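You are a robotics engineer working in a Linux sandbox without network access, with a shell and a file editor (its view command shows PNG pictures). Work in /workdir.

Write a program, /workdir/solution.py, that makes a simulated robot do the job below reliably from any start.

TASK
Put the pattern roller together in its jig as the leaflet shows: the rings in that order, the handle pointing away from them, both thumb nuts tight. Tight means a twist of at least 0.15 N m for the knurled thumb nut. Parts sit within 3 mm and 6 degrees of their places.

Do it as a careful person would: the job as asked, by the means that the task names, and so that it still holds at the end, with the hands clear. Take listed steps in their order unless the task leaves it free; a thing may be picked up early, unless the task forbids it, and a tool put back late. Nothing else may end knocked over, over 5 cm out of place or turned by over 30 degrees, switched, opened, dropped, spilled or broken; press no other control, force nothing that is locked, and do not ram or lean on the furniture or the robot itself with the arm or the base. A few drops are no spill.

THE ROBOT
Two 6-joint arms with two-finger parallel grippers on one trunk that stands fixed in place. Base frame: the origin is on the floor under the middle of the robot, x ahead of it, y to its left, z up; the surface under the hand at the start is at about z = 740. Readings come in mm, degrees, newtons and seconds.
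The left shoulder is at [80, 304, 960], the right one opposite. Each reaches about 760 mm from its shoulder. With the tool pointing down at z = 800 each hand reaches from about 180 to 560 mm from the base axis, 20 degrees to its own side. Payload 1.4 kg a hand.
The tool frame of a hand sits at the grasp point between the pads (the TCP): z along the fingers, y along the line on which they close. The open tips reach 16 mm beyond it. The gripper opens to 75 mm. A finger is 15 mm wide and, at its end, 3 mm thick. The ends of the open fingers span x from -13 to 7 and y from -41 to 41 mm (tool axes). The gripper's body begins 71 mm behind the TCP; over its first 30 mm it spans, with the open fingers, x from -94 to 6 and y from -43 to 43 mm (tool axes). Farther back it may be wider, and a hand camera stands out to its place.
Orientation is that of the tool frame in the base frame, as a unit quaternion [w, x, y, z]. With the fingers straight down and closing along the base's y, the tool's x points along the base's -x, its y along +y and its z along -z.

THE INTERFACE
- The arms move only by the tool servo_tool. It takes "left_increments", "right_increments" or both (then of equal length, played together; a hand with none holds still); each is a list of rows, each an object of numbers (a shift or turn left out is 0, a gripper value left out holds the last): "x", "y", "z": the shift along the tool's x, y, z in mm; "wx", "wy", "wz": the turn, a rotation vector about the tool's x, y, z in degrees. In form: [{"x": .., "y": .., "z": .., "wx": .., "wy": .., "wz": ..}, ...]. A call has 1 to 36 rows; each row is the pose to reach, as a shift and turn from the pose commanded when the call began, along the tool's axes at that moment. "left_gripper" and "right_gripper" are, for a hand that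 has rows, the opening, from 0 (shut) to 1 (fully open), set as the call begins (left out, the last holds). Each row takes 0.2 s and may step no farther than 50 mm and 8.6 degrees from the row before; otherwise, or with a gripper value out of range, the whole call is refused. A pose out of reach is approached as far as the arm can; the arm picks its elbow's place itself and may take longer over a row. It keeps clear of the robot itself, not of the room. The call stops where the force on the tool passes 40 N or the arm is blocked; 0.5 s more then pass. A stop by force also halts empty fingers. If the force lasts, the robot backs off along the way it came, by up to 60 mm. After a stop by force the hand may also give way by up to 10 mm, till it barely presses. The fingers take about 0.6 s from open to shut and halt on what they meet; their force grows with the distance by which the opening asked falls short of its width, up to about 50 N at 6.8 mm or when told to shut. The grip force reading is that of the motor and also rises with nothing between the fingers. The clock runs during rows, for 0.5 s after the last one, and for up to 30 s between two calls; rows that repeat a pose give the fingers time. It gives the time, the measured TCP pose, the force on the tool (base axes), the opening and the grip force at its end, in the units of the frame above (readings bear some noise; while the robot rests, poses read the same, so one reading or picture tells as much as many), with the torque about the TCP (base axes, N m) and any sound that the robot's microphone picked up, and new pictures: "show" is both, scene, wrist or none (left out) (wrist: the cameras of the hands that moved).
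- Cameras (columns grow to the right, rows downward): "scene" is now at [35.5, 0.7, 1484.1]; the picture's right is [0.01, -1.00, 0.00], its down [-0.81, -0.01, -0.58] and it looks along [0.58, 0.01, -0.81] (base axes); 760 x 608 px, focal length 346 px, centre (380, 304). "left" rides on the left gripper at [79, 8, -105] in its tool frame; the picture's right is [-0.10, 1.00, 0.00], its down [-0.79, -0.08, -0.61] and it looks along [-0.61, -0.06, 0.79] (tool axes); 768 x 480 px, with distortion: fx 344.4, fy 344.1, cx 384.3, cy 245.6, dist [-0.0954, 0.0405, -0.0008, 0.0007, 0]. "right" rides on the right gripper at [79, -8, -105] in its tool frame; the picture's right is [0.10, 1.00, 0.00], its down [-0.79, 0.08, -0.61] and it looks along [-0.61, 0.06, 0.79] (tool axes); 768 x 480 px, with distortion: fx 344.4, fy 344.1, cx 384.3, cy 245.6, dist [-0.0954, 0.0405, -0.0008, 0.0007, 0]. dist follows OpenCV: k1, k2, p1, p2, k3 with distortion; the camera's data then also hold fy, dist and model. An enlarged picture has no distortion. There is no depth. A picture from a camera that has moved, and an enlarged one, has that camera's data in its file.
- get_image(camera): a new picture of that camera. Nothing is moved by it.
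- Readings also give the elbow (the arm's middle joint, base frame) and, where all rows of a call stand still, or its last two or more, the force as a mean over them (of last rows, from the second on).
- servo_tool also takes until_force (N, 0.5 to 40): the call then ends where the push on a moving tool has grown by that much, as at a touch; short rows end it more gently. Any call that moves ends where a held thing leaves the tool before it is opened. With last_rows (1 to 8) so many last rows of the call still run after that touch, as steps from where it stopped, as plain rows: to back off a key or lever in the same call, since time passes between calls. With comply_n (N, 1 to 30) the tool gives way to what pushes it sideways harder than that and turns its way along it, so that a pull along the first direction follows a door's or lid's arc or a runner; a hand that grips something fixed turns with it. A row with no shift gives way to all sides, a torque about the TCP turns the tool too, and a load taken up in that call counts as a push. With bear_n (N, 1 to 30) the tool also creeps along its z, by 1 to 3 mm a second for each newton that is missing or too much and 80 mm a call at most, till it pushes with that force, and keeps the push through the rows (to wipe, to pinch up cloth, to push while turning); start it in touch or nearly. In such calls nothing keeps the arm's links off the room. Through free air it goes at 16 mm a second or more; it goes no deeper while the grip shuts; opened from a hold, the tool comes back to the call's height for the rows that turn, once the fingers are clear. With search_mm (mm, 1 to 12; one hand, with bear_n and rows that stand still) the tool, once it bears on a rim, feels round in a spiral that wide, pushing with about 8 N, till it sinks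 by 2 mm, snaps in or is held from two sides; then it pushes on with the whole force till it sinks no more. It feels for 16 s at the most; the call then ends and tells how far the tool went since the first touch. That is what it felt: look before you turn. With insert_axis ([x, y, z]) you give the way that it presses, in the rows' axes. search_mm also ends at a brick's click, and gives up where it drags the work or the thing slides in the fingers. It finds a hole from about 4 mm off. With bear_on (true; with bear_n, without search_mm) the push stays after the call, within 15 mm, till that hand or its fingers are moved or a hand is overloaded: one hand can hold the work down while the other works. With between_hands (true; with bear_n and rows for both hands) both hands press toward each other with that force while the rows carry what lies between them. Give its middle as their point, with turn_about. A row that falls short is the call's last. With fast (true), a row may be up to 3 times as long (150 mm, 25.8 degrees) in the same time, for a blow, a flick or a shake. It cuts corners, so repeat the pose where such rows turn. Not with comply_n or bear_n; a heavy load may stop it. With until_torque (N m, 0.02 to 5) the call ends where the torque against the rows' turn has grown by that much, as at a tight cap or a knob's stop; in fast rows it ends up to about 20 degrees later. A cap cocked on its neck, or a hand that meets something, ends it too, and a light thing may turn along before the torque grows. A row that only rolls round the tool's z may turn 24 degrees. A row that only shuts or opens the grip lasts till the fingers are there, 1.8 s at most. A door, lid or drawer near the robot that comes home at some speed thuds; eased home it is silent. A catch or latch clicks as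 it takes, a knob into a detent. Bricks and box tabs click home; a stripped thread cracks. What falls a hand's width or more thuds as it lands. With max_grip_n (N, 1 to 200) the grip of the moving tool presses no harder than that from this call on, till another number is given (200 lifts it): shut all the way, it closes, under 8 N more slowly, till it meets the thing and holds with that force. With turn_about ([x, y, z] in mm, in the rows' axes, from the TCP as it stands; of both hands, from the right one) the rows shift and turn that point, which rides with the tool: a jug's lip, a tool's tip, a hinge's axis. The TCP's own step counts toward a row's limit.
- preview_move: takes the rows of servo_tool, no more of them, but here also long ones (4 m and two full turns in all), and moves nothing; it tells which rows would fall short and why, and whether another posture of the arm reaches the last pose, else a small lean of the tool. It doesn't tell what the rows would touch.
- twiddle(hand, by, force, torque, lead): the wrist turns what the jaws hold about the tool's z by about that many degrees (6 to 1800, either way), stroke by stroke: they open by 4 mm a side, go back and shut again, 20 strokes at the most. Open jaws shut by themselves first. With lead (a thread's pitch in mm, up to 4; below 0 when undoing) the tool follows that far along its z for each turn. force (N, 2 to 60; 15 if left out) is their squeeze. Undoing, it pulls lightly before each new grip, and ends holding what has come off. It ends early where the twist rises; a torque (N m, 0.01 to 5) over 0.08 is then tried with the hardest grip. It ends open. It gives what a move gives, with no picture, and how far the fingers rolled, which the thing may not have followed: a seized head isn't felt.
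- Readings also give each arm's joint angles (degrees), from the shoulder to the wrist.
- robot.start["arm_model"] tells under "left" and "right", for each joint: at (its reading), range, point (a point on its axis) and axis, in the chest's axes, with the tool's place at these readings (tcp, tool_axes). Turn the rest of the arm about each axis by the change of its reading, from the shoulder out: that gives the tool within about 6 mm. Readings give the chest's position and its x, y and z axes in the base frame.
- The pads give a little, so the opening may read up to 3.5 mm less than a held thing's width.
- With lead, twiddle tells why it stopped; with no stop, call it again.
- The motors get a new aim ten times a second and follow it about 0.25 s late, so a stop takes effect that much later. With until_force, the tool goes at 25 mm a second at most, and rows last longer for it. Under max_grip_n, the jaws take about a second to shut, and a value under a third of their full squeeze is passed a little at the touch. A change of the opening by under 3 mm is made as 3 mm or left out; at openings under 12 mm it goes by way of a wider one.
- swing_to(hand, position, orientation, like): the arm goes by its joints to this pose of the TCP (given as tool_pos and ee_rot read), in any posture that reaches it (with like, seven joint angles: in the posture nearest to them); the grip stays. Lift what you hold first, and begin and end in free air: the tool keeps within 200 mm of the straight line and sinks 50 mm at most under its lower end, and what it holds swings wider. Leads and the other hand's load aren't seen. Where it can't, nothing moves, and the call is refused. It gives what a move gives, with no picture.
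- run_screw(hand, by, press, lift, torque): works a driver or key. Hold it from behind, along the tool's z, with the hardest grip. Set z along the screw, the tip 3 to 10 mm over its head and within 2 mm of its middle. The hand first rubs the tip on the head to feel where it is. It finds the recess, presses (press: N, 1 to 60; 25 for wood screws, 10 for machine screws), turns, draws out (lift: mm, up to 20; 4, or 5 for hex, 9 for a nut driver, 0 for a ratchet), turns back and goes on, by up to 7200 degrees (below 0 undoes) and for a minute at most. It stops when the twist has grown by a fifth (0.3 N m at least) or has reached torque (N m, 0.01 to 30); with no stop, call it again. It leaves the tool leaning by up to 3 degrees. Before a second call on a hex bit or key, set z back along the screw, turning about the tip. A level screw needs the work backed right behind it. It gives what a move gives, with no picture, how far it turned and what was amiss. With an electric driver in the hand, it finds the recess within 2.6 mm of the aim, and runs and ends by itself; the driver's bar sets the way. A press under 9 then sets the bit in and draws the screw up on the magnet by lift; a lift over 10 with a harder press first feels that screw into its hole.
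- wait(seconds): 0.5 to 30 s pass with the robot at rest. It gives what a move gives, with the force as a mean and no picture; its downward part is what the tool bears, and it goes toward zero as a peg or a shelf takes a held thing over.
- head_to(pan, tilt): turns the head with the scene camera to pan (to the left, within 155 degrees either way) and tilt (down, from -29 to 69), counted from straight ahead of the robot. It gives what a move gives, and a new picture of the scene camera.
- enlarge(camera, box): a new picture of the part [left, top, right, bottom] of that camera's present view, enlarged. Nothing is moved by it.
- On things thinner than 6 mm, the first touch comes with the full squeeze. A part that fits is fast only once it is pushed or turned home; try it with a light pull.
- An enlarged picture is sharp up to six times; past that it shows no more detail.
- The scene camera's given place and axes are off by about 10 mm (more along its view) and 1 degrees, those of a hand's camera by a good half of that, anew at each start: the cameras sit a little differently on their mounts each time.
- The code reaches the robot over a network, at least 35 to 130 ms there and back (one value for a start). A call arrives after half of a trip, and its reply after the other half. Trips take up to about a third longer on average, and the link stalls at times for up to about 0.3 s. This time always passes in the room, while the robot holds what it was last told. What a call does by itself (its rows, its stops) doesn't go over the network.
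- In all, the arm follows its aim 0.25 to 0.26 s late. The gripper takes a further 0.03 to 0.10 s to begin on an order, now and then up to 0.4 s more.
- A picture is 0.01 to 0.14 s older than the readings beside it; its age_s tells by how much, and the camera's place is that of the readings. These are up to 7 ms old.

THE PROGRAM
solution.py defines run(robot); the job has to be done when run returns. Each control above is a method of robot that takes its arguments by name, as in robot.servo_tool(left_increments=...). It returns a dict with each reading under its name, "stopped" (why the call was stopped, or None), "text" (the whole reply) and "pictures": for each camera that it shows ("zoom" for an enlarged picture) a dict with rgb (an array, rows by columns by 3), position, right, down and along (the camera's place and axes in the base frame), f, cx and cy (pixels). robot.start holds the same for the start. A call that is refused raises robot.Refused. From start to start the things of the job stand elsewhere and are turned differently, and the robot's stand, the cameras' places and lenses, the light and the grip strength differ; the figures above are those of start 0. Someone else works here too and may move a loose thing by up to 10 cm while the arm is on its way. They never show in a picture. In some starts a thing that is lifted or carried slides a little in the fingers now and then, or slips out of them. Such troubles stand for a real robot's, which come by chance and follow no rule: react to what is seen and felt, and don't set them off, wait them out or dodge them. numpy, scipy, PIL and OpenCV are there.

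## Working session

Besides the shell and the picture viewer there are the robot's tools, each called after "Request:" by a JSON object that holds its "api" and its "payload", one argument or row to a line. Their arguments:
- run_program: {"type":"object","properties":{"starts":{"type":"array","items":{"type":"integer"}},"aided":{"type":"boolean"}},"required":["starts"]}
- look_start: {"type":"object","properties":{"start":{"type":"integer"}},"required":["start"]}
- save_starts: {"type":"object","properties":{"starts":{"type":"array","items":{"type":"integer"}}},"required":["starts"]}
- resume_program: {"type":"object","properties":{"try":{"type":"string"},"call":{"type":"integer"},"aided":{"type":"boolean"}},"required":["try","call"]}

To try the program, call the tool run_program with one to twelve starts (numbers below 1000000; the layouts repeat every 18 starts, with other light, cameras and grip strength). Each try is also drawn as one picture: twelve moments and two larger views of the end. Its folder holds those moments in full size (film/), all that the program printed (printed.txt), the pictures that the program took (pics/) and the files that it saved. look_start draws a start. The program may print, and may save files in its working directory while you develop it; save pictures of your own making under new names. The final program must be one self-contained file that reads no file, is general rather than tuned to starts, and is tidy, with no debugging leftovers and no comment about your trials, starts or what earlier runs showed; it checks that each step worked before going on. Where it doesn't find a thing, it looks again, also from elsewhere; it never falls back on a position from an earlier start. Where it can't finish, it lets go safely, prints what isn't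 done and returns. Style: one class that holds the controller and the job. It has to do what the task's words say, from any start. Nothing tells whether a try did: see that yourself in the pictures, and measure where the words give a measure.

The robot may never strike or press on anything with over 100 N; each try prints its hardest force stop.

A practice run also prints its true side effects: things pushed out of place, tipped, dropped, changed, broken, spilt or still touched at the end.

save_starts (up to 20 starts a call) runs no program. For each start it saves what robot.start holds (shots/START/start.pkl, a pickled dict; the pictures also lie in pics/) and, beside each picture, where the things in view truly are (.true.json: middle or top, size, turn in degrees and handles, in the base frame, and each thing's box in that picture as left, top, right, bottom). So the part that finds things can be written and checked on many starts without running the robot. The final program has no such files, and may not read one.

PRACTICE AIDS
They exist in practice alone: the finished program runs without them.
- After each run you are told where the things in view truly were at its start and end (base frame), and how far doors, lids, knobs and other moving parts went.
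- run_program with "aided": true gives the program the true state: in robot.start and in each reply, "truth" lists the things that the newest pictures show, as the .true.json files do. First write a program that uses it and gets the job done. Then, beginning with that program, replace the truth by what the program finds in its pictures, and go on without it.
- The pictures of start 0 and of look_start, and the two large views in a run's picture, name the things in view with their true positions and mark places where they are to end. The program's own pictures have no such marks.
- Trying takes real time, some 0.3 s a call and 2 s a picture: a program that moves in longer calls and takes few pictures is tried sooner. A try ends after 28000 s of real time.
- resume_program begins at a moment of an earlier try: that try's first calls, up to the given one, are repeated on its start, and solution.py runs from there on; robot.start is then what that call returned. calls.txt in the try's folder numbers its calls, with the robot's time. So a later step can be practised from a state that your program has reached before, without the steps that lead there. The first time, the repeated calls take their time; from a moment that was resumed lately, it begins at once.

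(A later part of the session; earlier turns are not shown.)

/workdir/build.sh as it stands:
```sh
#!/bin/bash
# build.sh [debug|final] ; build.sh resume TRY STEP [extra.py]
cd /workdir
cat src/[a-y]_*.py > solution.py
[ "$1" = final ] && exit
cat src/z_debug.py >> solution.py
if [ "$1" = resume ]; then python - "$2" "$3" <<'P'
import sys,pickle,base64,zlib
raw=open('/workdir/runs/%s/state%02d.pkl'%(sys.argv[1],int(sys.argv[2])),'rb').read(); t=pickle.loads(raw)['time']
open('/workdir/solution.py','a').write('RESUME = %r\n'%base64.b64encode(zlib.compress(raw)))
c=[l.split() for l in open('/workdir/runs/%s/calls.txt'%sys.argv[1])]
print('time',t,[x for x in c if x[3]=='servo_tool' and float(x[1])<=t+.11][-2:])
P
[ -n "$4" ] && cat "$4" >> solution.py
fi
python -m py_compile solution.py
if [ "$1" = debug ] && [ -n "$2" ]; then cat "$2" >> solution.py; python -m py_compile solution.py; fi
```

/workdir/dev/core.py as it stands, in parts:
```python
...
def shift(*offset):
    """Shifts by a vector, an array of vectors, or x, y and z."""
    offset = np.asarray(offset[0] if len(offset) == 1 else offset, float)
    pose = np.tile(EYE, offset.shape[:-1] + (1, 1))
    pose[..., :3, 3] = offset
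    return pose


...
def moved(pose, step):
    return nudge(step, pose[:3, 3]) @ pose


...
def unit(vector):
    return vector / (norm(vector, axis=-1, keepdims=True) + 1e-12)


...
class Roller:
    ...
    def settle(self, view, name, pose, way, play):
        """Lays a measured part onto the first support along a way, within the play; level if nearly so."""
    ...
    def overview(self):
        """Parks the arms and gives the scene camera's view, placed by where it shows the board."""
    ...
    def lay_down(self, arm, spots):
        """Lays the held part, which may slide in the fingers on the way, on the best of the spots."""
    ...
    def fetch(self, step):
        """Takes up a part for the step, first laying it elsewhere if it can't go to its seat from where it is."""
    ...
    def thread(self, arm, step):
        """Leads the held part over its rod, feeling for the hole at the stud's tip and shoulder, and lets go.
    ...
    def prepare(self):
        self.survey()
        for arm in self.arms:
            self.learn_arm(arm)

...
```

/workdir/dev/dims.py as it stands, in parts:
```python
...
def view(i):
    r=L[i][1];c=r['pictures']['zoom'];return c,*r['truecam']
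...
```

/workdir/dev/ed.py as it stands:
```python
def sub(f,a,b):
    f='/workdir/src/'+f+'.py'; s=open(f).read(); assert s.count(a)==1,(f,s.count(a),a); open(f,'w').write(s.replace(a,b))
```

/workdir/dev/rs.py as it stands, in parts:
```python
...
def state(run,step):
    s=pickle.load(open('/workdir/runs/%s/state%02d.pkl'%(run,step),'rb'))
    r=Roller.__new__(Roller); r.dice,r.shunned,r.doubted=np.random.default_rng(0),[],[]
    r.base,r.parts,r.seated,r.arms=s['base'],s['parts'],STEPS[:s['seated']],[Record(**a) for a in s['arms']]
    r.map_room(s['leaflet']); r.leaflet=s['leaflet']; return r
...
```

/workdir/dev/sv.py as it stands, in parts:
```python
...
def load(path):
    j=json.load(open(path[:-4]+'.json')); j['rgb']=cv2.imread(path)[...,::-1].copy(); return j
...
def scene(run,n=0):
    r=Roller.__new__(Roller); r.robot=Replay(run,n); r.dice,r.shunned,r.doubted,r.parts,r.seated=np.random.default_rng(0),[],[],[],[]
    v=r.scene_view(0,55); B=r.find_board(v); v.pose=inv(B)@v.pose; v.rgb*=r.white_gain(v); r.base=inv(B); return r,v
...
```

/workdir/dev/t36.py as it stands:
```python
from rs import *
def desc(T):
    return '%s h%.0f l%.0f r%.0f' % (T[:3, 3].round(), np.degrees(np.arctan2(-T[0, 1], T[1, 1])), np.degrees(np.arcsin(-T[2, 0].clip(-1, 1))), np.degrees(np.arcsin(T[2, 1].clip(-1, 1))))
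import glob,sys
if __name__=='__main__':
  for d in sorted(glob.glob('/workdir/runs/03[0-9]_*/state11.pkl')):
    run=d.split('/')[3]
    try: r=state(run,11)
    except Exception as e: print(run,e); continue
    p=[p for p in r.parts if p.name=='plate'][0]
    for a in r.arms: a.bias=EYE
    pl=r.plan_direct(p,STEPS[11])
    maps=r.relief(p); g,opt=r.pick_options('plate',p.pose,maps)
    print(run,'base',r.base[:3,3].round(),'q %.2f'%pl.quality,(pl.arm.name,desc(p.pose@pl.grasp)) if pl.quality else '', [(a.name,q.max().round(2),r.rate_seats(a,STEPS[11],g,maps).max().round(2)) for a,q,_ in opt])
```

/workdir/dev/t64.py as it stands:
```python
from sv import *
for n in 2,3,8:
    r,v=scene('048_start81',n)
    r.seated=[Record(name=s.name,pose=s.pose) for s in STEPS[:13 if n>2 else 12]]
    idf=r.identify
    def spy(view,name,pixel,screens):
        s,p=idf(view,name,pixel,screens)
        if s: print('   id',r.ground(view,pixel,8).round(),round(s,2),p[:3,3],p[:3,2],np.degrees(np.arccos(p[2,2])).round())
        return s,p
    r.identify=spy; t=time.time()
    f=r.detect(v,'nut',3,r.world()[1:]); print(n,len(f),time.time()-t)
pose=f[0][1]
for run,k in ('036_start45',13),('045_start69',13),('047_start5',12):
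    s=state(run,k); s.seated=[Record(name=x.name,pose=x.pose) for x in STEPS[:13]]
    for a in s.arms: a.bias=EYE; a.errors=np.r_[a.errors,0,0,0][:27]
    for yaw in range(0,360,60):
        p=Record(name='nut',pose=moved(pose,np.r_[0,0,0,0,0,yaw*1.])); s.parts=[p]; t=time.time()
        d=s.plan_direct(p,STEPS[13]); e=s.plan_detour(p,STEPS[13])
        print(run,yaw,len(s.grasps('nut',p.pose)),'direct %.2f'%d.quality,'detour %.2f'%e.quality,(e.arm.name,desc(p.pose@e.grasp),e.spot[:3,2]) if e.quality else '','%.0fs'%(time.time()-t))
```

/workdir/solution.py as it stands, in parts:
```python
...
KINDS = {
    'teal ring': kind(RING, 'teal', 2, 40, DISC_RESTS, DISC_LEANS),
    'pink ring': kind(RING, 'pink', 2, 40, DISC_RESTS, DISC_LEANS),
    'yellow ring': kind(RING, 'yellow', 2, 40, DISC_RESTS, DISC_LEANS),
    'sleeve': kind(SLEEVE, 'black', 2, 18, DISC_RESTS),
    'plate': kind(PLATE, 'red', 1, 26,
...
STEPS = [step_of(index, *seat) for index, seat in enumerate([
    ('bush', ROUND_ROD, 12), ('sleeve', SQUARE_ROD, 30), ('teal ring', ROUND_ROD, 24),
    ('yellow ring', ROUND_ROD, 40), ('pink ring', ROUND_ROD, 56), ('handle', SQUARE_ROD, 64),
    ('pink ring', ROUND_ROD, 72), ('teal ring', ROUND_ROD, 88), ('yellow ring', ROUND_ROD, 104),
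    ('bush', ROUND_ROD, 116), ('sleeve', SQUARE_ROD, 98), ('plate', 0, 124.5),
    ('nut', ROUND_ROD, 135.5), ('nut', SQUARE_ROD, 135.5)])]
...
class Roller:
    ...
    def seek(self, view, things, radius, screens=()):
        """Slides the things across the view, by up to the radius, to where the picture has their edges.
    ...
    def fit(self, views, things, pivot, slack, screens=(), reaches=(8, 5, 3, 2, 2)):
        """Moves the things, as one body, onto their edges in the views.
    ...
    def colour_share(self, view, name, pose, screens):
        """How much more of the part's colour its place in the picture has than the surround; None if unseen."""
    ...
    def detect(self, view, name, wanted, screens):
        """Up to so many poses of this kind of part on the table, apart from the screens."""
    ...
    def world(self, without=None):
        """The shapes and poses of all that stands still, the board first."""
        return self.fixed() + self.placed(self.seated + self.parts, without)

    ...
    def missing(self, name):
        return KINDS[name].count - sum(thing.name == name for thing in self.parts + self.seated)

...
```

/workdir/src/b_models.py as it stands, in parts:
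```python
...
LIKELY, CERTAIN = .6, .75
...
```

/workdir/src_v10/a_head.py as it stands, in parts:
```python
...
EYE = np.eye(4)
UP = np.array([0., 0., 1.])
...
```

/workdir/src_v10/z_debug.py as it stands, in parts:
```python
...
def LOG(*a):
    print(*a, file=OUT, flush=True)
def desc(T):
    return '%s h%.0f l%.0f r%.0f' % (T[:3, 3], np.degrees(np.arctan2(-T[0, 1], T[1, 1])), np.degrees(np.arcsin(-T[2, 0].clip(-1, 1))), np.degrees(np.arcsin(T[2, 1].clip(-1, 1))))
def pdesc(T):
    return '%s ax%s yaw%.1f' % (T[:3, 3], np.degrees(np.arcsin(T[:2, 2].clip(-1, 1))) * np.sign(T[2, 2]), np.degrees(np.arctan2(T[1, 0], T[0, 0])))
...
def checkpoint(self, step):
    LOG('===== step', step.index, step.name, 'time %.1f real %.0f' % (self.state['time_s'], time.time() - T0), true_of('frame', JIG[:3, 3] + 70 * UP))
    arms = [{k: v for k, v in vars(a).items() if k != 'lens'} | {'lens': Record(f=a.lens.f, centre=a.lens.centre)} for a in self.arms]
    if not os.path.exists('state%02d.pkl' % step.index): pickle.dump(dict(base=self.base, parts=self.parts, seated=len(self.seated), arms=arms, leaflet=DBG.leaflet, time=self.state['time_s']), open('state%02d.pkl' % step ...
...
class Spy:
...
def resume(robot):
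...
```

View /workdir/pics/m.png

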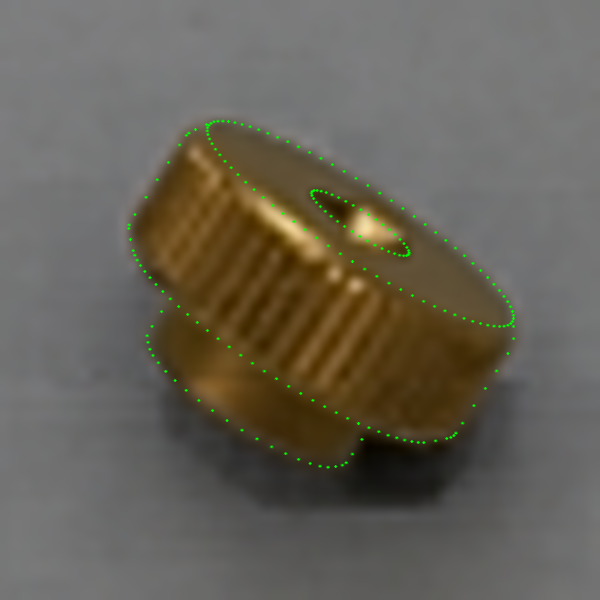

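```bash
cd /workdir && cat > dev/look1.py <<'P'

def run(robot):
    self = Roller(Spy(robot))
    self.overview()
    pickle.dump(self.state.get('truth'), open('truth.pkl', 'wb'))
P
./build.sh debug dev/look1.py
```

```text
(no output)
```

Request:
{"api": "run_program", "payload": {
  "starts": [1001,1002,1003,1004,1007,1009,1010,1011],
  "aided": true
}}

```text
start 1001: the program ran to its end; ended at 6 s after 11 calls; force stops 0; side effects: none; picture: runs/049_start1001/film.png
truly, at the start (base frame, mm): white bush middle [588.0, 149.0, 756.0], turned -172.0 degrees; teal pattern ring middle [340.0, 310.0, 760.0], turned 121.0 degrees; yellow pattern ring middle [350.0, 81.0, 760.0], turned -49.0 degrees; pink pattern ring middle [553.0, 239.0, 760.0], turned -19.0 degrees; pink pattern ring middle [345.0, 166.0, 760.0], turned -106.0 degrees; teal pattern ring middle [622.0, 260.0, 760.0], turned 41.0 degrees; yellow pattern ring middle [423.0, 231.0, 760.0], turned -135.0 degrees; white bush middle [419.0, 75.0, 756.0], turned -90.0 degrees; black sleeve middle [604.0, -284.0, 774.0], turned 138.0 degrees; black sleeve middle [319.0, -159.0, 762.0], turned 155.0 degrees; wooden handle middle [510.0, -181.0, 764.0], turned -93.0 degrees; side plate middle [450.0, -180.0, 761.0], turned -87.0 degrees; knurled thumb nut middle [531.0, -43.0, 759.0], turned 34.0 degrees; knurled thumb nut middle [477.0, 1.0, 759.0], turned -86.0 degrees; roller frame middle [520.0, 40.0, 823.0], turned -90.0 degrees; roller project board middle [485.0, 20.0, 753.0], turned -90.0 degrees
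truly, at the end (base frame, mm): white bush middle [588.0, 149.0, 756.0], turned -172.0 degrees; teal pattern ring middle [340.0, 310.0, 760.0], turned 121.0 degrees; yellow pattern ring middle [350.0, 81.0, 760.0], turned -49.0 degrees; pink pattern ring middle [553.0, 239.0, 760.0], turned -19.0 degrees; pink pattern ring middle [345.0, 166.0, 760.0], turned -106.0 degrees; teal pattern ring middle [622.0, 260.0, 760.0], turned 41.0 degrees; yellow pattern ring middle [423.0, 231.0, 760.0], turned -135.0 degrees; white bush middle [419.0, 75.0, 756.0], turned -90.0 degrees; black sleeve middle [604.0, -284.0, 774.0], turned 138.0 degrees; black sleeve middle [319.0, -159.0, 762.0], turned 155.0 degrees; wooden handle middle [510.0, -181.0, 764.0], turned -93.0 degrees; side plate middle [450.0, -180.0, 761.0], turned -87.0 degrees; knurled thumb nut middle [531.0, -43.0, 759.0], turned 34.0 degrees; knurled thumb nut middle [477.0, 1.0, 759.0], turned -86.0 degrees

start 1002: the program ran to its end; ended at 8 s after 11 calls; force stops 0; side effects: none; picture: runs/049_start1002/film.png
truly, at the start (base frame, mm): white bush middle [607.0, 92.0, 756.0], turned -57.0 degrees; teal pattern ring middle [380.0, 391.0, 760.0], turned 21.0 degrees; yellow pattern ring middle [337.0, 29.0, 760.0], turned 9.0 degrees; pink pattern ring middle [503.0, 181.0, 760.0], turned 119.0 degrees; pink pattern ring middle [455.0, 111.0, 760.0], turned -13.0 degrees; teal pattern ring middle [465.0, 316.0, 760.0], turned 104.0 degrees; yellow pattern ring middle [378.0, 188.0, 760.0], turned -166.0 degrees; white bush middle [613.0, -81.0, 756.0], turned -8.0 degrees; black sleeve middle [554.0, -265.0, 774.0], turned -116.0 degrees; black sleeve middle [603.0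, -255.0, 774.0], turned -173.0 degrees; wooden handle middle [530.0, -319.0, 764.0], turned -173.0 degrees; side plate middle [450.0, -180.0, 761.0], turned -87.0 degrees; knurled thumb nut middle [472.0, -63.0, 759.0], turned -49.0 degrees; knurled thumb nut middle [563.0, -22.0, 759.0], turned 142.0 degrees; roller frame middle [520.0, 40.0, 823.0], turned -90.0 degrees; roller project board middle [485.0, 20.0, 753.0], turned -90.0 degrees
truly, at the end (base frame, mm): white bush middle [607.0, 92.0, 756.0], turned -57.0 degrees; teal pattern ring middle [380.0, 391.0, 760.0], turned 21.0 degrees; yellow pattern ring middle [337.0, 29.0, 760.0], turned 9.0 degrees; pink pattern ring middle [503.0, 181.0, 760.0], turned 119.0 degrees; pink pattern ring middle [455.0, 111.0, 760.0], turned -13.0 degrees; teal pattern ring middle [465.0, 316.0, 760.0], turned 104.0 degrees; yellow pattern ring middle [378.0, 188.0, 760.0], turned -166.0 degrees; white bush middle [613.0, -81.0, 756.0], turned -8.0 degrees; black sleeve middle [554.0, -265.0, 774.0], turned -116.0 degrees; black sleeve middle [603.0, -255.0, 774.0], turned -173.0 degrees; wooden handle middle [530.0, -319.0, 764.0], turned -173.0 degrees; side plate middle [450.0, -180.0, 761.0], turned -87.0 degrees; knurled thumb nut middle [472.0, -63.0, 759.0], turned -49.0 degrees; knurled thumb nut middle [563.0, -22.0, 759.0], turned 142.0 degrees

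start 1003: the program ran to its end; ended at 7 s after 11 calls; force stops 0; side effects: none; picture: runs/049_start1003/film.png
truly, at the start (base frame, mm): white bush middle [402.0, 162.0, 756.0], turned 17.0 degrees; teal pattern ring middle [459.0, 438.0, 760.0], turned -19.0 degrees; yellow pattern ring middle [537.0, 174.0, 760.0], turned 79.0 degrees; pink pattern ring middle [447.0, 245.0, 760.0], turned -4.0 degrees; pink pattern ring middle [551.0, 251.0, 760.0], turned -167.0 degrees; teal pattern ring middle [543.0, 377.0, 760.0], turned -30.0 degrees; yellow pattern ring middle [307.0, 244.0, 760.0], turned -130.0 degrees; white bush middle [393.0, 114.0, 756.0], turned -114.0 degrees; black sleeve middle [465.0, -255.0, 774.0], turned -57.0 degrees; black sleeve middle [557.0, -279.0, 774.0], turned 140.0 degrees; wooden handle middle [469.0, -154.0, 764.0], turned -78.0 degrees; side plate middle [400.0, -130.0, 761.0], turned -87.0 degrees; knurled thumb nut middle [374.0, -24.0, 759.0], turned 137.0 degrees; knurled thumb nut middle [506.0, -31.0, 759.0], turned 85.0 degrees; roller frame middle [470.0, 90.0, 823.0], turned -90.0 degrees; roller project board middle [435.0, 70.0, 753.0], turned -90.0 degrees
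truly, at the end (base frame, mm): white bush middle [402.0, 162.0, 756.0], turned 17.0 degrees; teal pattern ring middle [459.0, 438.0, 760.0], turned -19.0 degrees; yellow pattern ring middle [537.0, 174.0, 760.0], turned 79.0 degrees; pink pattern ring middle [447.0, 245.0, 760.0], turned -4.0 degrees; pink pattern ring middle [551.0, 251.0, 760.0], turned -167.0 degrees; teal pattern ring middle [543.0, 377.0, 760.0], turned -30.0 degrees; yellow pattern ring middle [307.0, 244.0, 760.0], turned -130.0 degrees; white bush middle [393.0, 114.0, 756.0], turned -114.0 degrees; black sleeve middle [465.0, -255.0, 774.0], turned -57.0 degrees; black sleeve middle [557.0, -279.0, 774.0], turned 140.0 degrees; wooden handle middle [469.0, -154.0, 764.0], turned -78.0 degrees; side plate middle [400.0, -130.0, 761.0], turned -87.0 degrees; knurled thumb nut middle [374.0, -24.0, 759.0], turned 137.0 degrees; knurled thumb nut middle [506.0, -31.0, 759.0], turned 85.0 degrees

start 1004: the program ran to its end; ended at 8 s after 11 calls; force stops 0; side effects: none; picture: runs/049_start1004/film.png
truly, at the start (base frame, mm): white bush middle [476.0, 144.0, 756.0], turned 34.0 degrees; teal pattern ring middle [357.0, 432.0, 760.0], turned 30.0 degrees; yellow pattern ring middle [241.0, 143.0, 760.0], turned 178.0 degrees; pink pattern ring middle [468.0, 280.0, 760.0], turned 37.0 degrees; pink pattern ring middle [237.0, 49.0, 760.0], turned 174.0 degrees; teal pattern ring middle [480.0, 384.0, 760.0], turned 124.0 degrees; yellow pattern ring middle [229.0, 290.0, 758.0], turned 78.0 degrees; white bush middle [326.0, 138.0, 756.0], turned 89.0 degrees; black sleeve middle [284.0, -202.0, 774.0], turned -146.0 degrees; black sleeve middle [300.0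, -81.0, 774.0], turned -142.0 degrees; wooden handle middle [410.0, -131.0, 764.0], turned -93.0 degrees; side plate middle [350.0, -130.0, 761.0], turned -87.0 degrees; knurled thumb nut middle [304.0, 51.0, 759.0], turned -117.0 degrees; knurled thumb nut middle [290.0, -2.0, 759.0], turned -111.0 degrees; roller frame middle [420.0, 90.0, 823.0], turned -90.0 degrees; roller project board middle [385.0, 70.0, 753.0], turned -90.0 degrees
truly, at the end (base frame, mm): white bush middle [476.0, 144.0, 756.0], turned 34.0 degrees; teal pattern ring middle [357.0, 432.0, 760.0], turned 30.0 degrees; yellow pattern ring middle [241.0, 143.0, 760.0], turned 178.0 degrees; pink pattern ring middle [468.0, 280.0, 760.0], turned 37.0 degrees; pink pattern ring middle [237.0, 49.0, 760.0], turned 174.0 degrees; teal pattern ring middle [480.0, 384.0, 760.0], turned 124.0 degrees; yellow pattern ring middle [229.0, 290.0, 758.0], turned 78.0 degrees; white bush middle [326.0, 138.0, 756.0], turned 89.0 degrees; black sleeve middle [284.0, -202.0, 774.0], turned -146.0 degrees; black sleeve middle [300.0, -81.0, 774.0], turned -142.0 degrees; wooden handle middle [410.0, -131.0, 764.0], turned -93.0 degrees; side plate middle [350.0, -130.0, 761.0], turned -87.0 degrees; knurled thumb nut middle [304.0, 51.0, 759.0], turned -117.0 degrees; knurled thumb nut middle [290.0, -2.0, 759.0], turned -111.0 degrees; teal t-shirt middle [579.0, -446.0, 772.0], its own corners (two of the hem, then the upper outer ends) [[491.0, -454.0, 742.0], [564.0, -441.0, 741.0], [624.0, -544.0, 741.0], [520.0, -370.0, 741.0]], the middle of its top edge [666.0, -469.0, 742.0], 21% lying open; roller frame middle [420.0, 90.0, 823.0], turned -90.0 degrees

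start 1007: the program ran to its end; ended at 6 s after 11 calls; force stops 0; side effects: none; picture: runs/049_start1007/film.png
truly, at the start (base frame, mm): white bush middle [559.0, 134.0, 756.0], turned -25.0 degrees; teal pattern ring middle [294.0, 306.0, 760.0], turned 46.0 degrees; yellow pattern ring middle [297.0, 19.0, 760.0], turned 77.0 degrees; pink pattern ring middle [402.0, 220.0, 760.0], turned -105.0 degrees; pink pattern ring middle [422.0, 115.0, 760.0], turned 174.0 degrees; teal pattern ring middle [377.0, 409.0, 756.0], turned 46.0 degrees; yellow pattern ring middle [276.0, 188.0, 756.0], turned -77.0 degrees; white bush middle [571.0, -72.0, 756.0], turned 157.0 degrees; black sleeve middle [347.0, -178.0, 774.0], turned 94.0 degrees; black sleeve middle [512.0, -141.0, 774.0], turned 101.0 degrees; wooden handle middle [503.0, -232.0, 764.0], turned -165.0 degrees; side plate middle [400.0, -180.0, 761.0], turned -87.0 degrees; knurled thumb nut middle [469.0, -41.0, 759.0], turned 177.0 degrees; knurled thumb nut middle [581.0, -117.0, 759.0], turned -94.0 degrees; roller frame middle [470.0, 40.0, 823.0], turned -90.0 degrees; roller project board middle [435.0, 20.0, 753.0], turned -90.0 degrees
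truly, at the end (base frame, mm): white bush middle [559.0, 134.0, 756.0], turned -25.0 degrees; teal pattern ring middle [294.0, 306.0, 760.0], turned 46.0 degrees; yellow pattern ring middle [297.0, 19.0, 760.0], turned 77.0 degrees; pink pattern ring middle [402.0, 220.0, 760.0], turned -105.0 degrees; pink pattern ring middle [422.0, 115.0, 760.0], turned 174.0 degrees; teal pattern ring middle [377.0, 409.0, 756.0], turned 46.0 degrees; yellow pattern ring middle [276.0, 188.0, 756.0], turned -77.0 degrees; white bush middle [571.0, -72.0, 756.0], turned 157.0 degrees; black sleeve middle [347.0, -178.0, 774.0], turned 94.0 degrees; black sleeve middle [512.0, -141.0, 774.0], turned 101.0 degrees; wooden handle middle [503.0, -232.0, 764.0], turned -165.0 degrees; side plate middle [400.0, -180.0, 761.0], turned -87.0 degrees; knurled thumb nut middle [469.0, -41.0, 759.0], turned 177.0 degrees; knurled thumb nut middle [581.0, -117.0, 759.0], turned -94.0 degrees

start 1009: the program ran to its end; ended at 9 s after 13 calls; force stops 0; side effects: none; picture: runs/049_start1009/film.png
truly, at the start (base frame, mm): white bush middle [469.0, 100.0, 756.0], turned 20.0 degrees; teal pattern ring middle [327.0, 278.0, 756.0], turned -107.0 degrees; yellow pattern ring middle [354.0, 24.0, 760.0], turned -11.0 degrees; pink pattern ring middle [460.0, 241.0, 760.0], turned -61.0 degrees; pink pattern ring middle [612.0, 118.0, 760.0], turned -93.0 degrees; teal pattern ring middle [568.0, 367.0, 760.0], turned 51.0 degrees; yellow pattern ring middle [316.0, 187.0, 754.0], turned 7.0 degrees; white bush middle [390.0, -115.0, 756.0], turned 57.0 degrees; black sleeve middle [326.0, -147.0, 762.0], turned 111.0 degrees; black sleeve middle [447.0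, -270.0, 774.0], turned 129.0 degrees; wooden handle middle [565.0, -306.0, 764.0], turned -147.0 degrees; side plate middle [450.0, -180.0, 761.0], turned -87.0 degrees; knurled thumb nut middle [667.0, -219.0, 747.0], turned 10.0 degrees; knurled thumb nut middle [447.0, 35.0, 759.0], turned 80.0 degrees; roller frame middle [520.0, 40.0, 823.0], turned -90.0 degrees; roller project board middle [485.0, 20.0, 753.0], turned -90.0 degrees
truly, at the end (base frame, mm): white bush middle [469.0, 100.0, 756.0], turned 20.0 degrees; teal pattern ring middle [327.0, 278.0, 756.0], turned -107.0 degrees; yellow pattern ring middle [354.0, 24.0, 760.0], turned -11.0 degrees; pink pattern ring middle [460.0, 241.0, 760.0], turned -61.0 degrees; pink pattern ring middle [612.0, 118.0, 760.0], turned -93.0 degrees; teal pattern ring middle [568.0, 367.0, 760.0], turned 51.0 degrees; yellow pattern ring middle [316.0, 187.0, 754.0], turned 7.0 degrees; white bush middle [390.0, -115.0, 756.0], turned 57.0 degrees; black sleeve middle [326.0, -147.0, 762.0], turned 111.0 degrees; black sleeve middle [447.0, -270.0, 774.0], turned 129.0 degrees; wooden handle middle [565.0, -306.0, 764.0], turned -147.0 degrees; side plate middle [450.0, -180.0, 761.0], turned -87.0 degrees; knurled thumb nut middle [667.0, -219.0, 747.0], turned 10.0 degrees; knurled thumb nut middle [447.0, 35.0, 759.0], turned 80.0 degrees

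start 1010: the program ran to its end; ended at 6 s after 11 calls; force stops 0; side effects: none; picture: runs/049_start1010/film.png
truly, at the start (base frame, mm): white bush middle [347.0, 44.0, 756.0], turned -63.0 degrees; teal pattern ring middle [405.0, 297.0, 760.0], turned -84.0 degrees; yellow pattern ring middle [564.0, 84.0, 760.0], turned 172.0 degrees; pink pattern ring middle [418.0, 172.0, 760.0], turned -50.0 degrees; pink pattern ring middle [417.0, 94.0, 760.0], turned -95.0 degrees; teal pattern ring middle [515.0, 320.0, 760.0], turned 144.0 degrees; yellow pattern ring middle [318.0, 169.0, 760.0], turned 36.0 degrees; white bush middle [563.0, -19.0, 756.0], turned 143.0 degrees; black sleeve middle [398.0, -314.0, 774.0], turned -41.0 degrees; black sleeve middle [349.0, -236.0, 774.0], turned 29.0 degrees; wooden handle middle [508.0, -204.0, 764.0], turned -120.0 degrees; side plate middle [400.0, -230.0, 761.0], turned -87.0 degrees; knurled thumb nut middle [427.0, -105.0, 759.0], turned 40.0 degrees; knurled thumb nut middle [487.0, -87.0, 759.0], turned -4.0 degrees; roller frame middle [470.0, -10.0, 823.0], turned -90.0 degrees; roller project board middle [435.0, -30.0, 753.0], turned -90.0 degrees
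truly, at the end (base frame, mm): white bush middle [347.0, 44.0, 756.0], turned -63.0 degrees; teal pattern ring middle [405.0, 297.0, 760.0], turned -84.0 degrees; yellow pattern ring middle [564.0, 84.0, 760.0], turned 172.0 degrees; pink pattern ring middle [418.0, 172.0, 760.0], turned -50.0 degrees; pink pattern ring middle [417.0, 94.0, 760.0], turned -95.0 degrees; teal pattern ring middle [515.0, 320.0, 760.0], turned 144.0 degrees; yellow pattern ring middle [318.0, 169.0, 760.0], turned 36.0 degrees; white bush middle [563.0, -19.0, 756.0], turned 143.0 degrees; black sleeve middle [398.0, -314.0, 774.0], turned -41.0 degrees; black sleeve middle [349.0, -236.0, 774.0], turned 29.0 degrees; wooden handle middle [508.0, -204.0, 764.0], turned -120.0 degrees; side plate middle [400.0, -230.0, 761.0], turned -87.0 degrees; knurled thumb nut middle [427.0, -105.0, 759.0], turned 40.0 degrees; knurled thumb nut middle [487.0, -87.0, 759.0], turned -4.0 degrees; teal t-shirt middle [629.0, -546.0, 772.0], its own corners (two of the hem, then the upper outer ends) [[542.0, -553.0, 742.0], [614.0, -541.0, 741.0], [674.0, -644.0, 741.0], [570.0, -470.0, 741.0]], the middle of its top edge [716.0, -569.0, 742.0], 21% lying open

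start 1011: the program ran to its end; ended at 7 s after 11 calls; force stops 0; side effects: none; picture: runs/049_start1011/film.png
truly, at the start (base frame, mm): white bush middle [441.0, 29.0, 756.0], turned -75.0 degrees; teal pattern ring middle [254.0, 181.0, 760.0], turned 116.0 degrees; yellow pattern ring middle [495.0, 71.0, 760.0], turned -155.0 degrees; pink pattern ring middle [408.0, 127.0, 760.0], turned -95.0 degrees; pink pattern ring middle [341.0, 11.0, 760.0], turned 104.0 degrees; teal pattern ring middle [528.0, 217.0, 760.0], turned -21.0 degrees; yellow pattern ring middle [216.0, 91.0, 754.0], turned -34.0 degrees; white bush middle [463.0, -57.0, 756.0], turned 107.0 degrees; black sleeve middle [454.0, -304.0, 774.0], turned -48.0 degrees; black sleeve middle [451.0, -345.0, 774.0], turned 144.0 degrees; wooden handle middle [491.0, -420.0, 764.0], turned 33.0 degrees; side plate middle [350.0, -280.0, 761.0], turned -87.0 degrees; knurled thumb nut middle [527.0, -184.0, 759.0], turned -56.0 degrees; knurled thumb nut middle [342.0, -202.0, 759.0], turned -131.0 degrees; roller frame middle [420.0, -60.0, 823.0], turned -90.0 degrees; roller project board middle [385.0, -80.0, 753.0], turned -90.0 degrees
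truly, at the end (base frame, mm): white bush middle [441.0, 29.0, 756.0], turned -75.0 degrees; teal pattern ring middle [254.0, 181.0, 760.0], turned 116.0 degrees; yellow pattern ring middle [495.0, 71.0, 760.0], turned -155.0 degrees; pink pattern ring middle [408.0, 127.0, 760.0], turned -95.0 degrees; pink pattern ring middle [341.0, 11.0, 760.0], turned 104.0 degrees; teal pattern ring middle [528.0, 217.0, 760.0], turned -21.0 degrees; yellow pattern ring middle [216.0, 91.0, 754.0], turned -34.0 degrees; white bush middle [463.0, -57.0, 756.0], turned 107.0 degrees; black sleeve middle [454.0, -304.0, 774.0], turned -48.0 degrees; black sleeve middle [451.0, -345.0, 774.0], turned 144.0 degrees; wooden handle middle [491.0, -420.0, 764.0], turned 33.0 degrees; side plate middle [350.0, -280.0, 761.0], turned -87.0 degrees; knurled thumb nut middle [527.0, -184.0, 759.0], turned -56.0 degrees; knurled thumb nut middle [342.0, -202.0, 759.0], turned -131.0 degrees; spotted cloth middle [582.0, 421.0, 755.0], its own corners [[718.0, 491.0, 741.0], [503.0, 501.0, 741.0], [455.0, 343.0, 741.0], [698.0, 354.0, 742.0]], 38% lying open; teal t-shirt middle [579.0, -596.0, 772.0], its own corners (two of the hem, then the upper outer ends) [[492.0, -603.0, 742.0], [564.0, -591.0, 741.0], [624.0, -694.0, 741.0], [520.0, -520.0, 741.0]], the middle of its top edge [666.0, -619.0, 742.0], 21% lying open
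```

```bash
cd /workdir && cp final_v10.py solution.py; for r in runs/049_*; do cp -r $r keep/; done; cd dev; nproc; cat > t66.py <<'P'
from sv import *
from multiprocessing import Pool
def one(job):
    run,n,count=job
    r,v=scene(run,n); out=[]
    r.seated=[Record(name=s.name,pose=s.pose) for s in STEPS[:count]]
    idf=r.identify
    def spy(view,name,pixel,screens):
        s,p=idf(view,name,pixel,screens)
        if s>.2:
            f=KINDS[name].form
            out.append((run,name,s,r.seek(v,[(f,p)],0,screens)[0],r.fit([v],[(f,p)],p[:3,3],(1,)*6,screens,reaches=(2,))[1],r.colour_share(v,name,p,screens) or 0,p))
        return s,p
    r.identify=spy; res=[]
    for name in KINDS:
        out.clear(); want=max(r.missing(name),0)
        f=r.detect(v,name,want+1,r.world()[1:])
        keep=[p for s,p in f[:want]] if not count else [p for s,p in f[:want] if abs(p[0,3])<150]
        r.parts+=[Record(name=name,pose=p) for p in keep]
        res+=[(*o,min([norm(o[-1][:3,3]-p[:3,3]) for p in keep],default=99)) for o in out]
    return res
if __name__=='__main__':
    jobs=[(f.split('/')[-1],0,0) for f in sorted(glob.glob('/workdir/runs/04[89]*'))]+[('048_start81',3,13),('042_start69',0,13),('047_start5',-1,12),('047_start5',0,4),('047_start5',4,9)]
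    R=sum(Pool(4).map(one,jobs),[]); pickle.dump(R,open('t66.pkl','wb'))
    for name in KINDS:
        T=np.array([o[2:6] for o in R if o[1]==name and o[-1]<.01]); print(name,len(T),'true min',T.min(0),'median',np.median(T,0))
        F=sorted([o for o in R if o[1]==name and o[-1]>12],key=lambda o:-max(o[2],o[4]*min(1,o[5]/.35)))[:5]
        for o in F: print('    other',o[0],np.array(o[2:6]),o[6][:3,3].round())
P
OMP_NUM_THREADS=1 python t66.py
```

```text
2
teal ring 25 true min [0.83 0.83 0.88 0.75] median [0.88 0.88 0.95 0.79]
pink ring 26 true min [0.74 0.75 0.85 0.77] median [0.77 0.77 0.89 0.81]
    other 049_start1003 [0.37 0.57 0.89 0.23] [231. -46.   8.]
    other 049_start1004 [0.36 0.47 0.69 0.29] [219. 107.   8.]
yellow ring 25 true min [0.84 0.84 0.86 0.76] median [0.91 0.91 0.93 0.79]
    other 049_start1011 [0.4  0.39 0.54 0.32] [136. -98.  20.]
    other 048_start72 [0.43 0.38 0.48 0.37] [-128.   44.   20.]
    other 048_start72 [0.33 0.34 0.46 0.37] [-65. -72.  20.]
    other 049_start1003 [0.44 0.16 0.28 0.33] [-69. -96.  20.]
    other 048_start88 [0.37 0.36 0.43 0.36] [  62. -111.   20.]
sleeve 31 true min [0.86 0.86 0.9  0.65] median [0.93 0.93 0.96 0.81]
    other 047_start5 [0.31 0.31 0.49 0.45] [-208. -501.   -3.]
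    other 049_start1011 [0.31 0.31 0.49 0.49] [-210. -402.   -3.]
    other 048_start81 [0.36 0.36 0.49 0.34] [-80. 575.  -3.]
    other 049_start1010 [0.3  0.3  0.47 0.51] [-218. -370.   -4.]
    other 049_start1010 [0.34 0.3  0.46 0.44] [-218. -340.   -4.]
plate 42 true min [0.88 0.88 0.97 0.92] median [0.9  0.9  0.99 0.94]
    other 049_start1003 [0.27 0.4  0.48 0.24] [ 242. -195.    1.]
    other 049_start1004 [0.25 0.43 0.38 0.22] [244. -40.   1.]
    other 049_start1011 [0.24 0.42 0.42 0.19] [235. -98.   4.]
    other 048_start87 [0.21 0.36 0.38 0.22] [238.  29.   1.]
    other 042_start69 [0.22 0.35 0.37 0.22] [240.  29.   1.]
handle 33 true min [0.69 0.69 0.78 0.74] median [0.81 0.8  0.93 0.82]
    other 049_start1002 [0.75 0.69 0.79 0.89] [ 121. -347.  -19.]
    other 048_start88 [0.5  0.41 0.42 0.77] [  73. -271.   36.]
    other 049_start1009 [0.34 0.33 0.47 0.43] [-274.  307.   -7.]
    other 049_start1001 [0.35 0.35 0.46 0.98] [-225.  450.   -2.]
    other 049_start1001 [0.36 0.35 0.46 0.98] [-225.  451.   -1.]
nut 31 true min [0.84 0.84 0.92 0.69] median [0.9  0.9  0.97 0.85]
    other 048_start81 [0.53 0.55 0.93 0.71] [-108. -180.   10.]
    other 049_start1011 [0.75 0.68 0.49 0.45] [69. 24. 14.]
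    other 048_start81 [0.72 0.74 0.45 0.32] [ 19. 143.   7.]
    other 049_start1002 [0.72 0.72 0.59 0.51] [116.  70.   7.]
    other 049_start1004 [0.71 0.71 0.57 0.59] [239. -14.   0.]
bush 26 true min [0.81 0.8  0.84 0.55] median [0.85 0.85 0.94 0.61]
    other 042_start69 [0.7  0.68 0.85 0.35] [207. -69.  -1.]
    other 049_start1011 [0.56 0.55 0.82 0.57] [241. 226.  -1.]
    other 047_start5 [0.43 0.4  0.81 0.57] [217. 265.  -1.]
    other 048_start81 [0.47 0.38 0.81 0.53] [257. 164.  -1.]
    other 049_start1001 [0.69 0.58 0.81 0.42] [ 216. -109.   -1.]
```

```bash
cd /workdir/dev && cp t66.pkl t66_old.pkl && python - <<'P'
from ed import sub
sub('e_parts', '''                pose = self.fit([view], [(known.form, pose)], pose[:3, 3], (8, 8, 8, 5, 5, 8), screens,
                                reaches=(4, 3, 2, 2))[0] @ pose
                score = self.seek(view, [(known.form, pose)], 0, screens)[0]
''', '''                motion, share, _ = self.fit([view], [(known.form, pose)], pose[:3, 3], (8, 8, 8, 5, 5, 8), screens,
                                            reaches=(4, 3, 2, 2))
                pose = motion @ pose
                score = (share + self.seek(view, [(known.form, pose)], 0, screens)[0]) / 2
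''')
sub('e_parts', "if best[0] > .85:", "if best[0] > .89:")
sub('b_models', "LIKELY, CERTAIN = .6, .75", "LIKELY, CERTAIN = .64, .8")
P
OMP_NUM_THREADS=1 python t66.py | grep -v "\[0\.[0-4]"; cat > t67.py <<'P'
from sv import *
A,B=(pickle.load(open(f,'rb')) for f in ('t66_old.pkl','t66.pkl'))
n=0
for a in A:
    if a[-1]<.01:
        c=[b for b in B if b[:2]==a[:2] and b[-1]<.01]; b=min(c,key=lambda b:norm(b[6][:3,3]-a[6][:3,3]))
        d=norm(b[6][:3,3]-a[6][:3,3]); t=np.degrees(np.arccos(min(1,abs(a[6][:3,2]@b[6][:3,2])))); n+=1
        if d>.7 or t>2: print(a[:2],round(d,1),round(t),a[6][:3,3],b[6][:3,3],a[6][:3,2],b[6][:3,2])
print(n)
P
python t67.py
```

```text
teal ring 25 true min [0.87 0.83 0.88 0.75] median [0.91 0.88 0.95 0.79]
pink ring 26 true min [0.81 0.75 0.85 0.77] median [0.84 0.77 0.9  0.81]
    other 049_start1004 [0.54 0.47 0.69 0.29] [219. 107.   8.]
yellow ring 25 true min [0.86 0.84 0.8  0.68] median [0.91 0.91 0.93 0.79]
sleeve 31 true min [0.89 0.86 0.9  0.65] median [0.94 0.93 0.96 0.81]
    other 048_start72 [0.52 0.35 0.43 0.44] [-218. -438.   -4.]
plate 42 true min [0.93 0.88 0.97 0.92] median [0.95 0.9  0.99 0.94]
handle 33 true min [0.76 0.69 0.78 0.74] median [0.88 0.8  0.93 0.82]
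    other 049_start1002 [0.82 0.69 0.79 0.89] [ 121. -347.  -19.]
    other 048_start88 [0.51 0.41 0.42 0.77] [  73. -271.   36.]
nut 32 true min [0.73 0.55 0.92 0.69] median [0.93 0.9  0.97 0.84]
    other 049_start1003 [0.7  0.65 0.7  0.4 ] [ 241. -166.   -2.]
    other 049_start1007 [0.56 0.44 0.67 0.41] [-221. -327.   -3.]
    other 049_start1011 [0.67 0.69 0.63 0.53] [236. -74.  -0.]
    other 042_start69 [0.65 0.65 0.63 0.55] [240.  59.  -2.]
    other 049_start1004 [0.65 0.67 0.61 0.6 ] [240. -11.  -2.]
bush 26 true min [0.83 0.8  0.84 0.55] median [0.89 0.85 0.94 0.61]
    other 042_start69 [0.78 0.68 0.85 0.35] [207. -69.  -1.]
    other 049_start1011 [0.67 0.55 0.82 0.57] [241. 226.  -1.]
    other 047_start5 [0.63 0.4  0.81 0.57] [217. 265.  -1.]
    other 048_start81 [0.62 0.38 0.81 0.53] [257. 164.  -1.]
    other 049_start1001 [0.77 0.58 0.81 0.42] [ 216. -109.   -1.]
('049_start1002', 'yellow ring') 0.9 7 [-147.5     9.18    8.05] [-146.72    9.01    8.47] [-0. -0.  1.] [-0.13  0.    0.99]
('049_start1007', 'yellow ring') 3.8 15 [-137.72   -0.8     8.05] [-136.68   -1.25   11.71] [-0. -0.  1.] [-0.26  0.03  0.96]
('049_start1009', 'yellow ring') 1.4 4 [-130.65    4.01    8.05] [-130.73    3.65    9.35] [-0.  0.  1.] [-0.06  0.04  1.  ]
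239
```

```bash
cd /workdir/dev && python - <<'P'
from ed import sub
sub('e_parts', '''        best = (0., None)
        for attitudes in''', '''        best = Record(score=0., pose=None)
        for attitudes in''')
sub('e_parts', '''                score = (share + self.seek(view, [(known.form, pose)], 0, screens)[0]) / 2
                score *= min(1, (self.colour_share(view, name, pose, screens) or 0) / .35)
                if score > best[0] + .015:
                    best = score, pose
            if best[0] > .89:
                break
        if best[1] is None:
            return best
        return best[0], self.settle(view, name, best[1], unit(best[1][:3, 3] - view.pose[:3, 3]), 30)
''', '''                tint = min(1, (self.colour_share(view, name, pose, screens) or 0) / .35)
                score = tint * self.seek(view, [(known.form, pose)], 0, screens)[0]
                if score > best.score + .015:
                    best = Record(score=score, pose=pose, agreement=(score + tint * share) / 2)
            if best.score > .85:
                break
        if best.pose is None:
            return 0., None
        return best.agreement, self.settle(view, name, best.pose, unit(best.pose[:3, 3] - view.pose[:3, 3]), 30)
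''')
P
OMP_NUM_THREADS=1 python t66.py | grep -v "\[0\.[0-4]"; python t67.py; sed -i 's/^for n in 2,3,8:/for n in 3,:/' t64.py; python t64.py | grep -v "   id"
```

```text
teal ring 25 true min [0.87 0.83 0.88 0.75] median [0.91 0.88 0.95 0.79]
pink ring 26 true min [0.81 0.75 0.85 0.77] median [0.84 0.77 0.89 0.81]
    other 049_start1004 [0.54 0.47 0.69 0.29] [219. 107.   8.]
yellow ring 25 true min [0.86 0.84 0.86 0.76] median [0.91 0.91 0.93 0.79]
sleeve 31 true min [0.89 0.86 0.9  0.65] median [0.94 0.93 0.96 0.81]
    other 048_start72 [0.52 0.35 0.43 0.44] [-218. -438.   -4.]
plate 42 true min [0.93 0.88 0.97 0.92] median [0.95 0.9  0.99 0.94]
handle 33 true min [0.76 0.69 0.78 0.74] median [0.88 0.8  0.93 0.82]
    other 049_start1002 [0.82 0.69 0.79 0.89] [ 121. -347.  -19.]
    other 048_start88 [0.51 0.41 0.42 0.77] [  73. -271.   36.]
nut 32 true min [0.73 0.55 0.92 0.69] median [0.93 0.9  0.97 0.84]
    other 049_start1007 [0.56 0.44 0.67 0.41] [-221. -327.   -3.]
    other 049_start1011 [0.67 0.69 0.63 0.53] [236. -74.  -0.]
    other 042_start69 [0.65 0.65 0.63 0.55] [240.  59.  -2.]
    other 049_start1004 [0.64 0.71 0.57 0.59] [239. -14.   0.]
    other 049_start1002 [0.64 0.72 0.59 0.51] [116.  70.   7.]
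bush 26 true min [0.83 0.8  0.84 0.55] median [0.89 0.85 0.94 0.61]
    other 042_start69 [0.78 0.68 0.85 0.35] [207. -69.  -1.]
    other 049_start1011 [0.67 0.55 0.82 0.57] [241. 226.  -1.]
    other 047_start5 [0.63 0.4  0.81 0.57] [217. 265.  -1.]
    other 048_start81 [0.62 0.38 0.81 0.53] [257. 164.  -1.]
    other 049_start1001 [0.77 0.58 0.81 0.42] [ 216. -109.   -1.]
239
3 1 1.760366439819336
036_start45 0 150 direct 0.86 detour 0.76 ('right', '[-109. -178.   21.] h133 l-25 r7', array([-0.52,  0.85,  0.  ])) 3s
036_start45 60 150 direct 0.86 detour 0.70 ('right', '[-112. -182.   20.] h26 l45 r8', array([ 0.72, -0.69,  0.  ])) 3s
036_start45 120 150 direct 0.86 detour 0.71 ('right', '[-109. -185.   17.] h79 l50 r1', array([ 1.  , -0.08,  0.  ])) 3s
036_start45 180 150 direct 0.83 detour 0.96 ('left', '[-112. -176.   19.] h-47 l49 r7', array([0., 0., 1.])) 1s
036_start45 240 150 direct 0.83 detour 0.96 ('left', '[-113. -181.   19.] h26 l49 r-8', array([0., 0., 1.])) 1s
036_start45 300 150 direct 0.85 detour 0.72 ('right', '[-109. -181.   18.] h79 l5 r-1', array([-0.51,  0.86,  0.  ])) 3s
045_start69 0 150 direct 0.86 detour 0.75 ('left', '[-112. -177.   18.] h-41 l45 r1', array([0.46, 0.89, 0.  ])) 3s
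045_start69 60 150 direct 0.86 detour 0.74 ('left', '[-113. -181.   17.] h19 l50 r1', array([-0.24, -0.97,  0.  ])) 3s
045_start69 120 150 direct 0.86 detour 0.74 ('left', '[-109. -178.   21.] h-107 l10 r7', array([-0.89,  0.46,  0.  ])) 3s
045_start69 180 150 direct 0.86 detour 0.71 ('left', '[-112. -176.   19.] h-47 l49 r7', array([0., 0., 1.])) 1s
045_start69 240 150 direct 0.81 detour 0.78 ('right', '[-113. -181.   19.] h13 l49 r7', array([0., 0., 1.])) 1s
045_start69 300 150 direct 0.86 detour 0.73 ('left', '[-107. -176.   20.] h-107 l40 r-7', array([-0.33,  0.94,  0.  ])) 3s
047_start5 0 150 direct 0.89 detour 0.67 ('right', '[-109. -178.   21.] h-47 l10 r-7', array([ 0.07, -1.  ,  0.  ])) 3s
047_start5 60 150 direct 0.86 detour 0.77 ('right', '[-109. -181.   21.] h26 l5 r8', array([-0.14,  0.99,  0.  ])) 3s
047_start5 120 150 direct 0.87 detour 0.63 ('left', '[-108. -178.   18.] h-101 l10 r-1', array([-0.36,  0.93,  0.  ])) 3s
047_start5 180 150 direct 0.83 detour 0.76 ('right', '[-107. -181.   19.] h-41 l-20 r-1', array([0.09, 1.  , 0.  ])) 3s
047_start5 240 150 direct 0.86 detour 0.61 ('left', '[-107. -178.   22.] h26 l-25 r-8', array([-0.97, -0.25,  0.  ])) 3s
047_start5 300 150 direct 0.86 detour 0.74 ('left', '[-109. -176.   21.] h-94 l30 r8', array([-0.85, -0.52,  0.  ])) 3s
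```

```bash
cd /workdir && cat > dev/prep1.py <<'P'

def run(robot):
    self = Roller(Spy(robot))
    self.prepare()
    checkpoint(self, STEPS[0])
P
./build.sh debug dev/prep1.py
```

```text
(no output)
```

Request:
{"api": "run_program", "payload": {
  "starts": [81],
  "aided": true
}}

```text
start 81: the program ran to its end; ended at 81 s after 61 calls; force stops 0; side effects: none; picture: runs/050_start81/film.png
truly, at the start (base frame, mm): white bush middle [559.0, 215.0, 756.0], turned 131.0 degrees; teal pattern ring middle [507.0, 436.0, 760.0], turned -73.0 degrees; yellow pattern ring middle [511.0, 149.0, 760.0], turned -90.0 degrees; pink pattern ring middle [577.0, 277.0, 760.0], turned 85.0 degrees; pink pattern ring middle [619.0, 207.0, 760.0], turned -128.0 degrees; teal pattern ring middle [420.0, 431.0, 760.0], turned 139.0 degrees; yellow pattern ring middle [439.0, 283.0, 760.0], turned 53.0 degrees; white bush middle [622.0, 77.0, 756.0], turned 31.0 degrees; black sleeve middle [438.0, -138.0, 774.0], turned -144.0 degrees; black sleeve middle [429.0, -90.0, 774.0], turned -49.0 degrees; wooden handle middle [358.0, -119.0, 752.0], turned -92.0 degrees; side plate middle [500.0, -130.0, 761.0], turned -87.0 degrees; knurled thumb nut middle [562.0, -67.0, 759.0], turned 77.0 degrees; knurled thumb nut middle [663.0, -61.0, 759.0], turned -117.0 degrees; roller frame middle [570.0, 90.0, 823.0], turned -90.0 degrees; roller project board middle [535.0, 70.0, 753.0], turned -90.0 degrees
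truly, at the end (base frame, mm): white bush middle [559.0, 215.0, 756.0], turned 131.0 degrees; teal pattern ring middle [507.0, 436.0, 760.0], turned -73.0 degrees; yellow pattern ring middle [511.0, 149.0, 760.0], turned -90.0 degrees; pink pattern ring middle [577.0, 277.0, 760.0], turned 85.0 degrees; pink pattern ring middle [619.0, 207.0, 760.0], turned -128.0 degrees; teal pattern ring middle [420.0, 431.0, 760.0], turned 139.0 degrees; yellow pattern ring middle [439.0, 283.0, 760.0], turned 53.0 degrees; white bush middle [622.0, 77.0, 756.0], turned 31.0 degrees; black sleeve middle [438.0, -138.0, 774.0], turned -144.0 degrees; black sleeve middle [429.0, -90.0, 774.0], turned -49.0 degrees; wooden handle middle [358.0, -119.0, 752.0], turned -92.0 degrees; side plate middle [500.0, -130.0, 761.0], turned -87.0 degrees; knurled thumb nut middle [562.0, -67.0, 759.0], turned 77.0 degrees; knurled thumb nut middle [663.0, -61.0, 759.0], turned -117.0 degrees
```

```bash
cd /workdir && cat > dev/slid1.py <<'P'

def run(robot):
    self = resume(Spy(robot))
    try:
        self.seated = [Record(name=t.name, pose=t.pose) for t in STEPS[:12]]
        self.parts = [Record(name='nut', pose=shift(128, -131, 7))]
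        arm = self.arms[1]; arm.bias = EYE
        tool = self.tool(arm)
        LOG('tool', desc(tool))
        grasps = self.grasps('nut', shift(0, 0, 7))
        grasp = grasps[np.argmin(norm(grasps[:, 2, :3] - tool[2, :3], axis=1))]
        arm.held = Record(name='nut', planned=inv(grasp), pose=inv(grasp), squash=EYE)
        spot = tool @ arm.held.pose
        spot = moved(spot, np.r_[0, 0, 7 - spot[2, 3], np.degrees(np.cross(spot[:3, 2], UP))])
        LOG('spot', pdesc(spot))
        self.lay_down(arm, spot[None])
        self.thread(self.fetch(STEPS[12]), STEPS[12])
    except Exception:
        LOG(traceback.format_exc()); print('CRASH', traceback.format_exc().splitlines()[-1])
P
./build.sh resume 050_start81 0 dev/slid1.py
```

```text
time 80.5 [['58', '75.4', 's', 'servo_tool'], ['61', '80.5', 's', 'servo_tool']]
```

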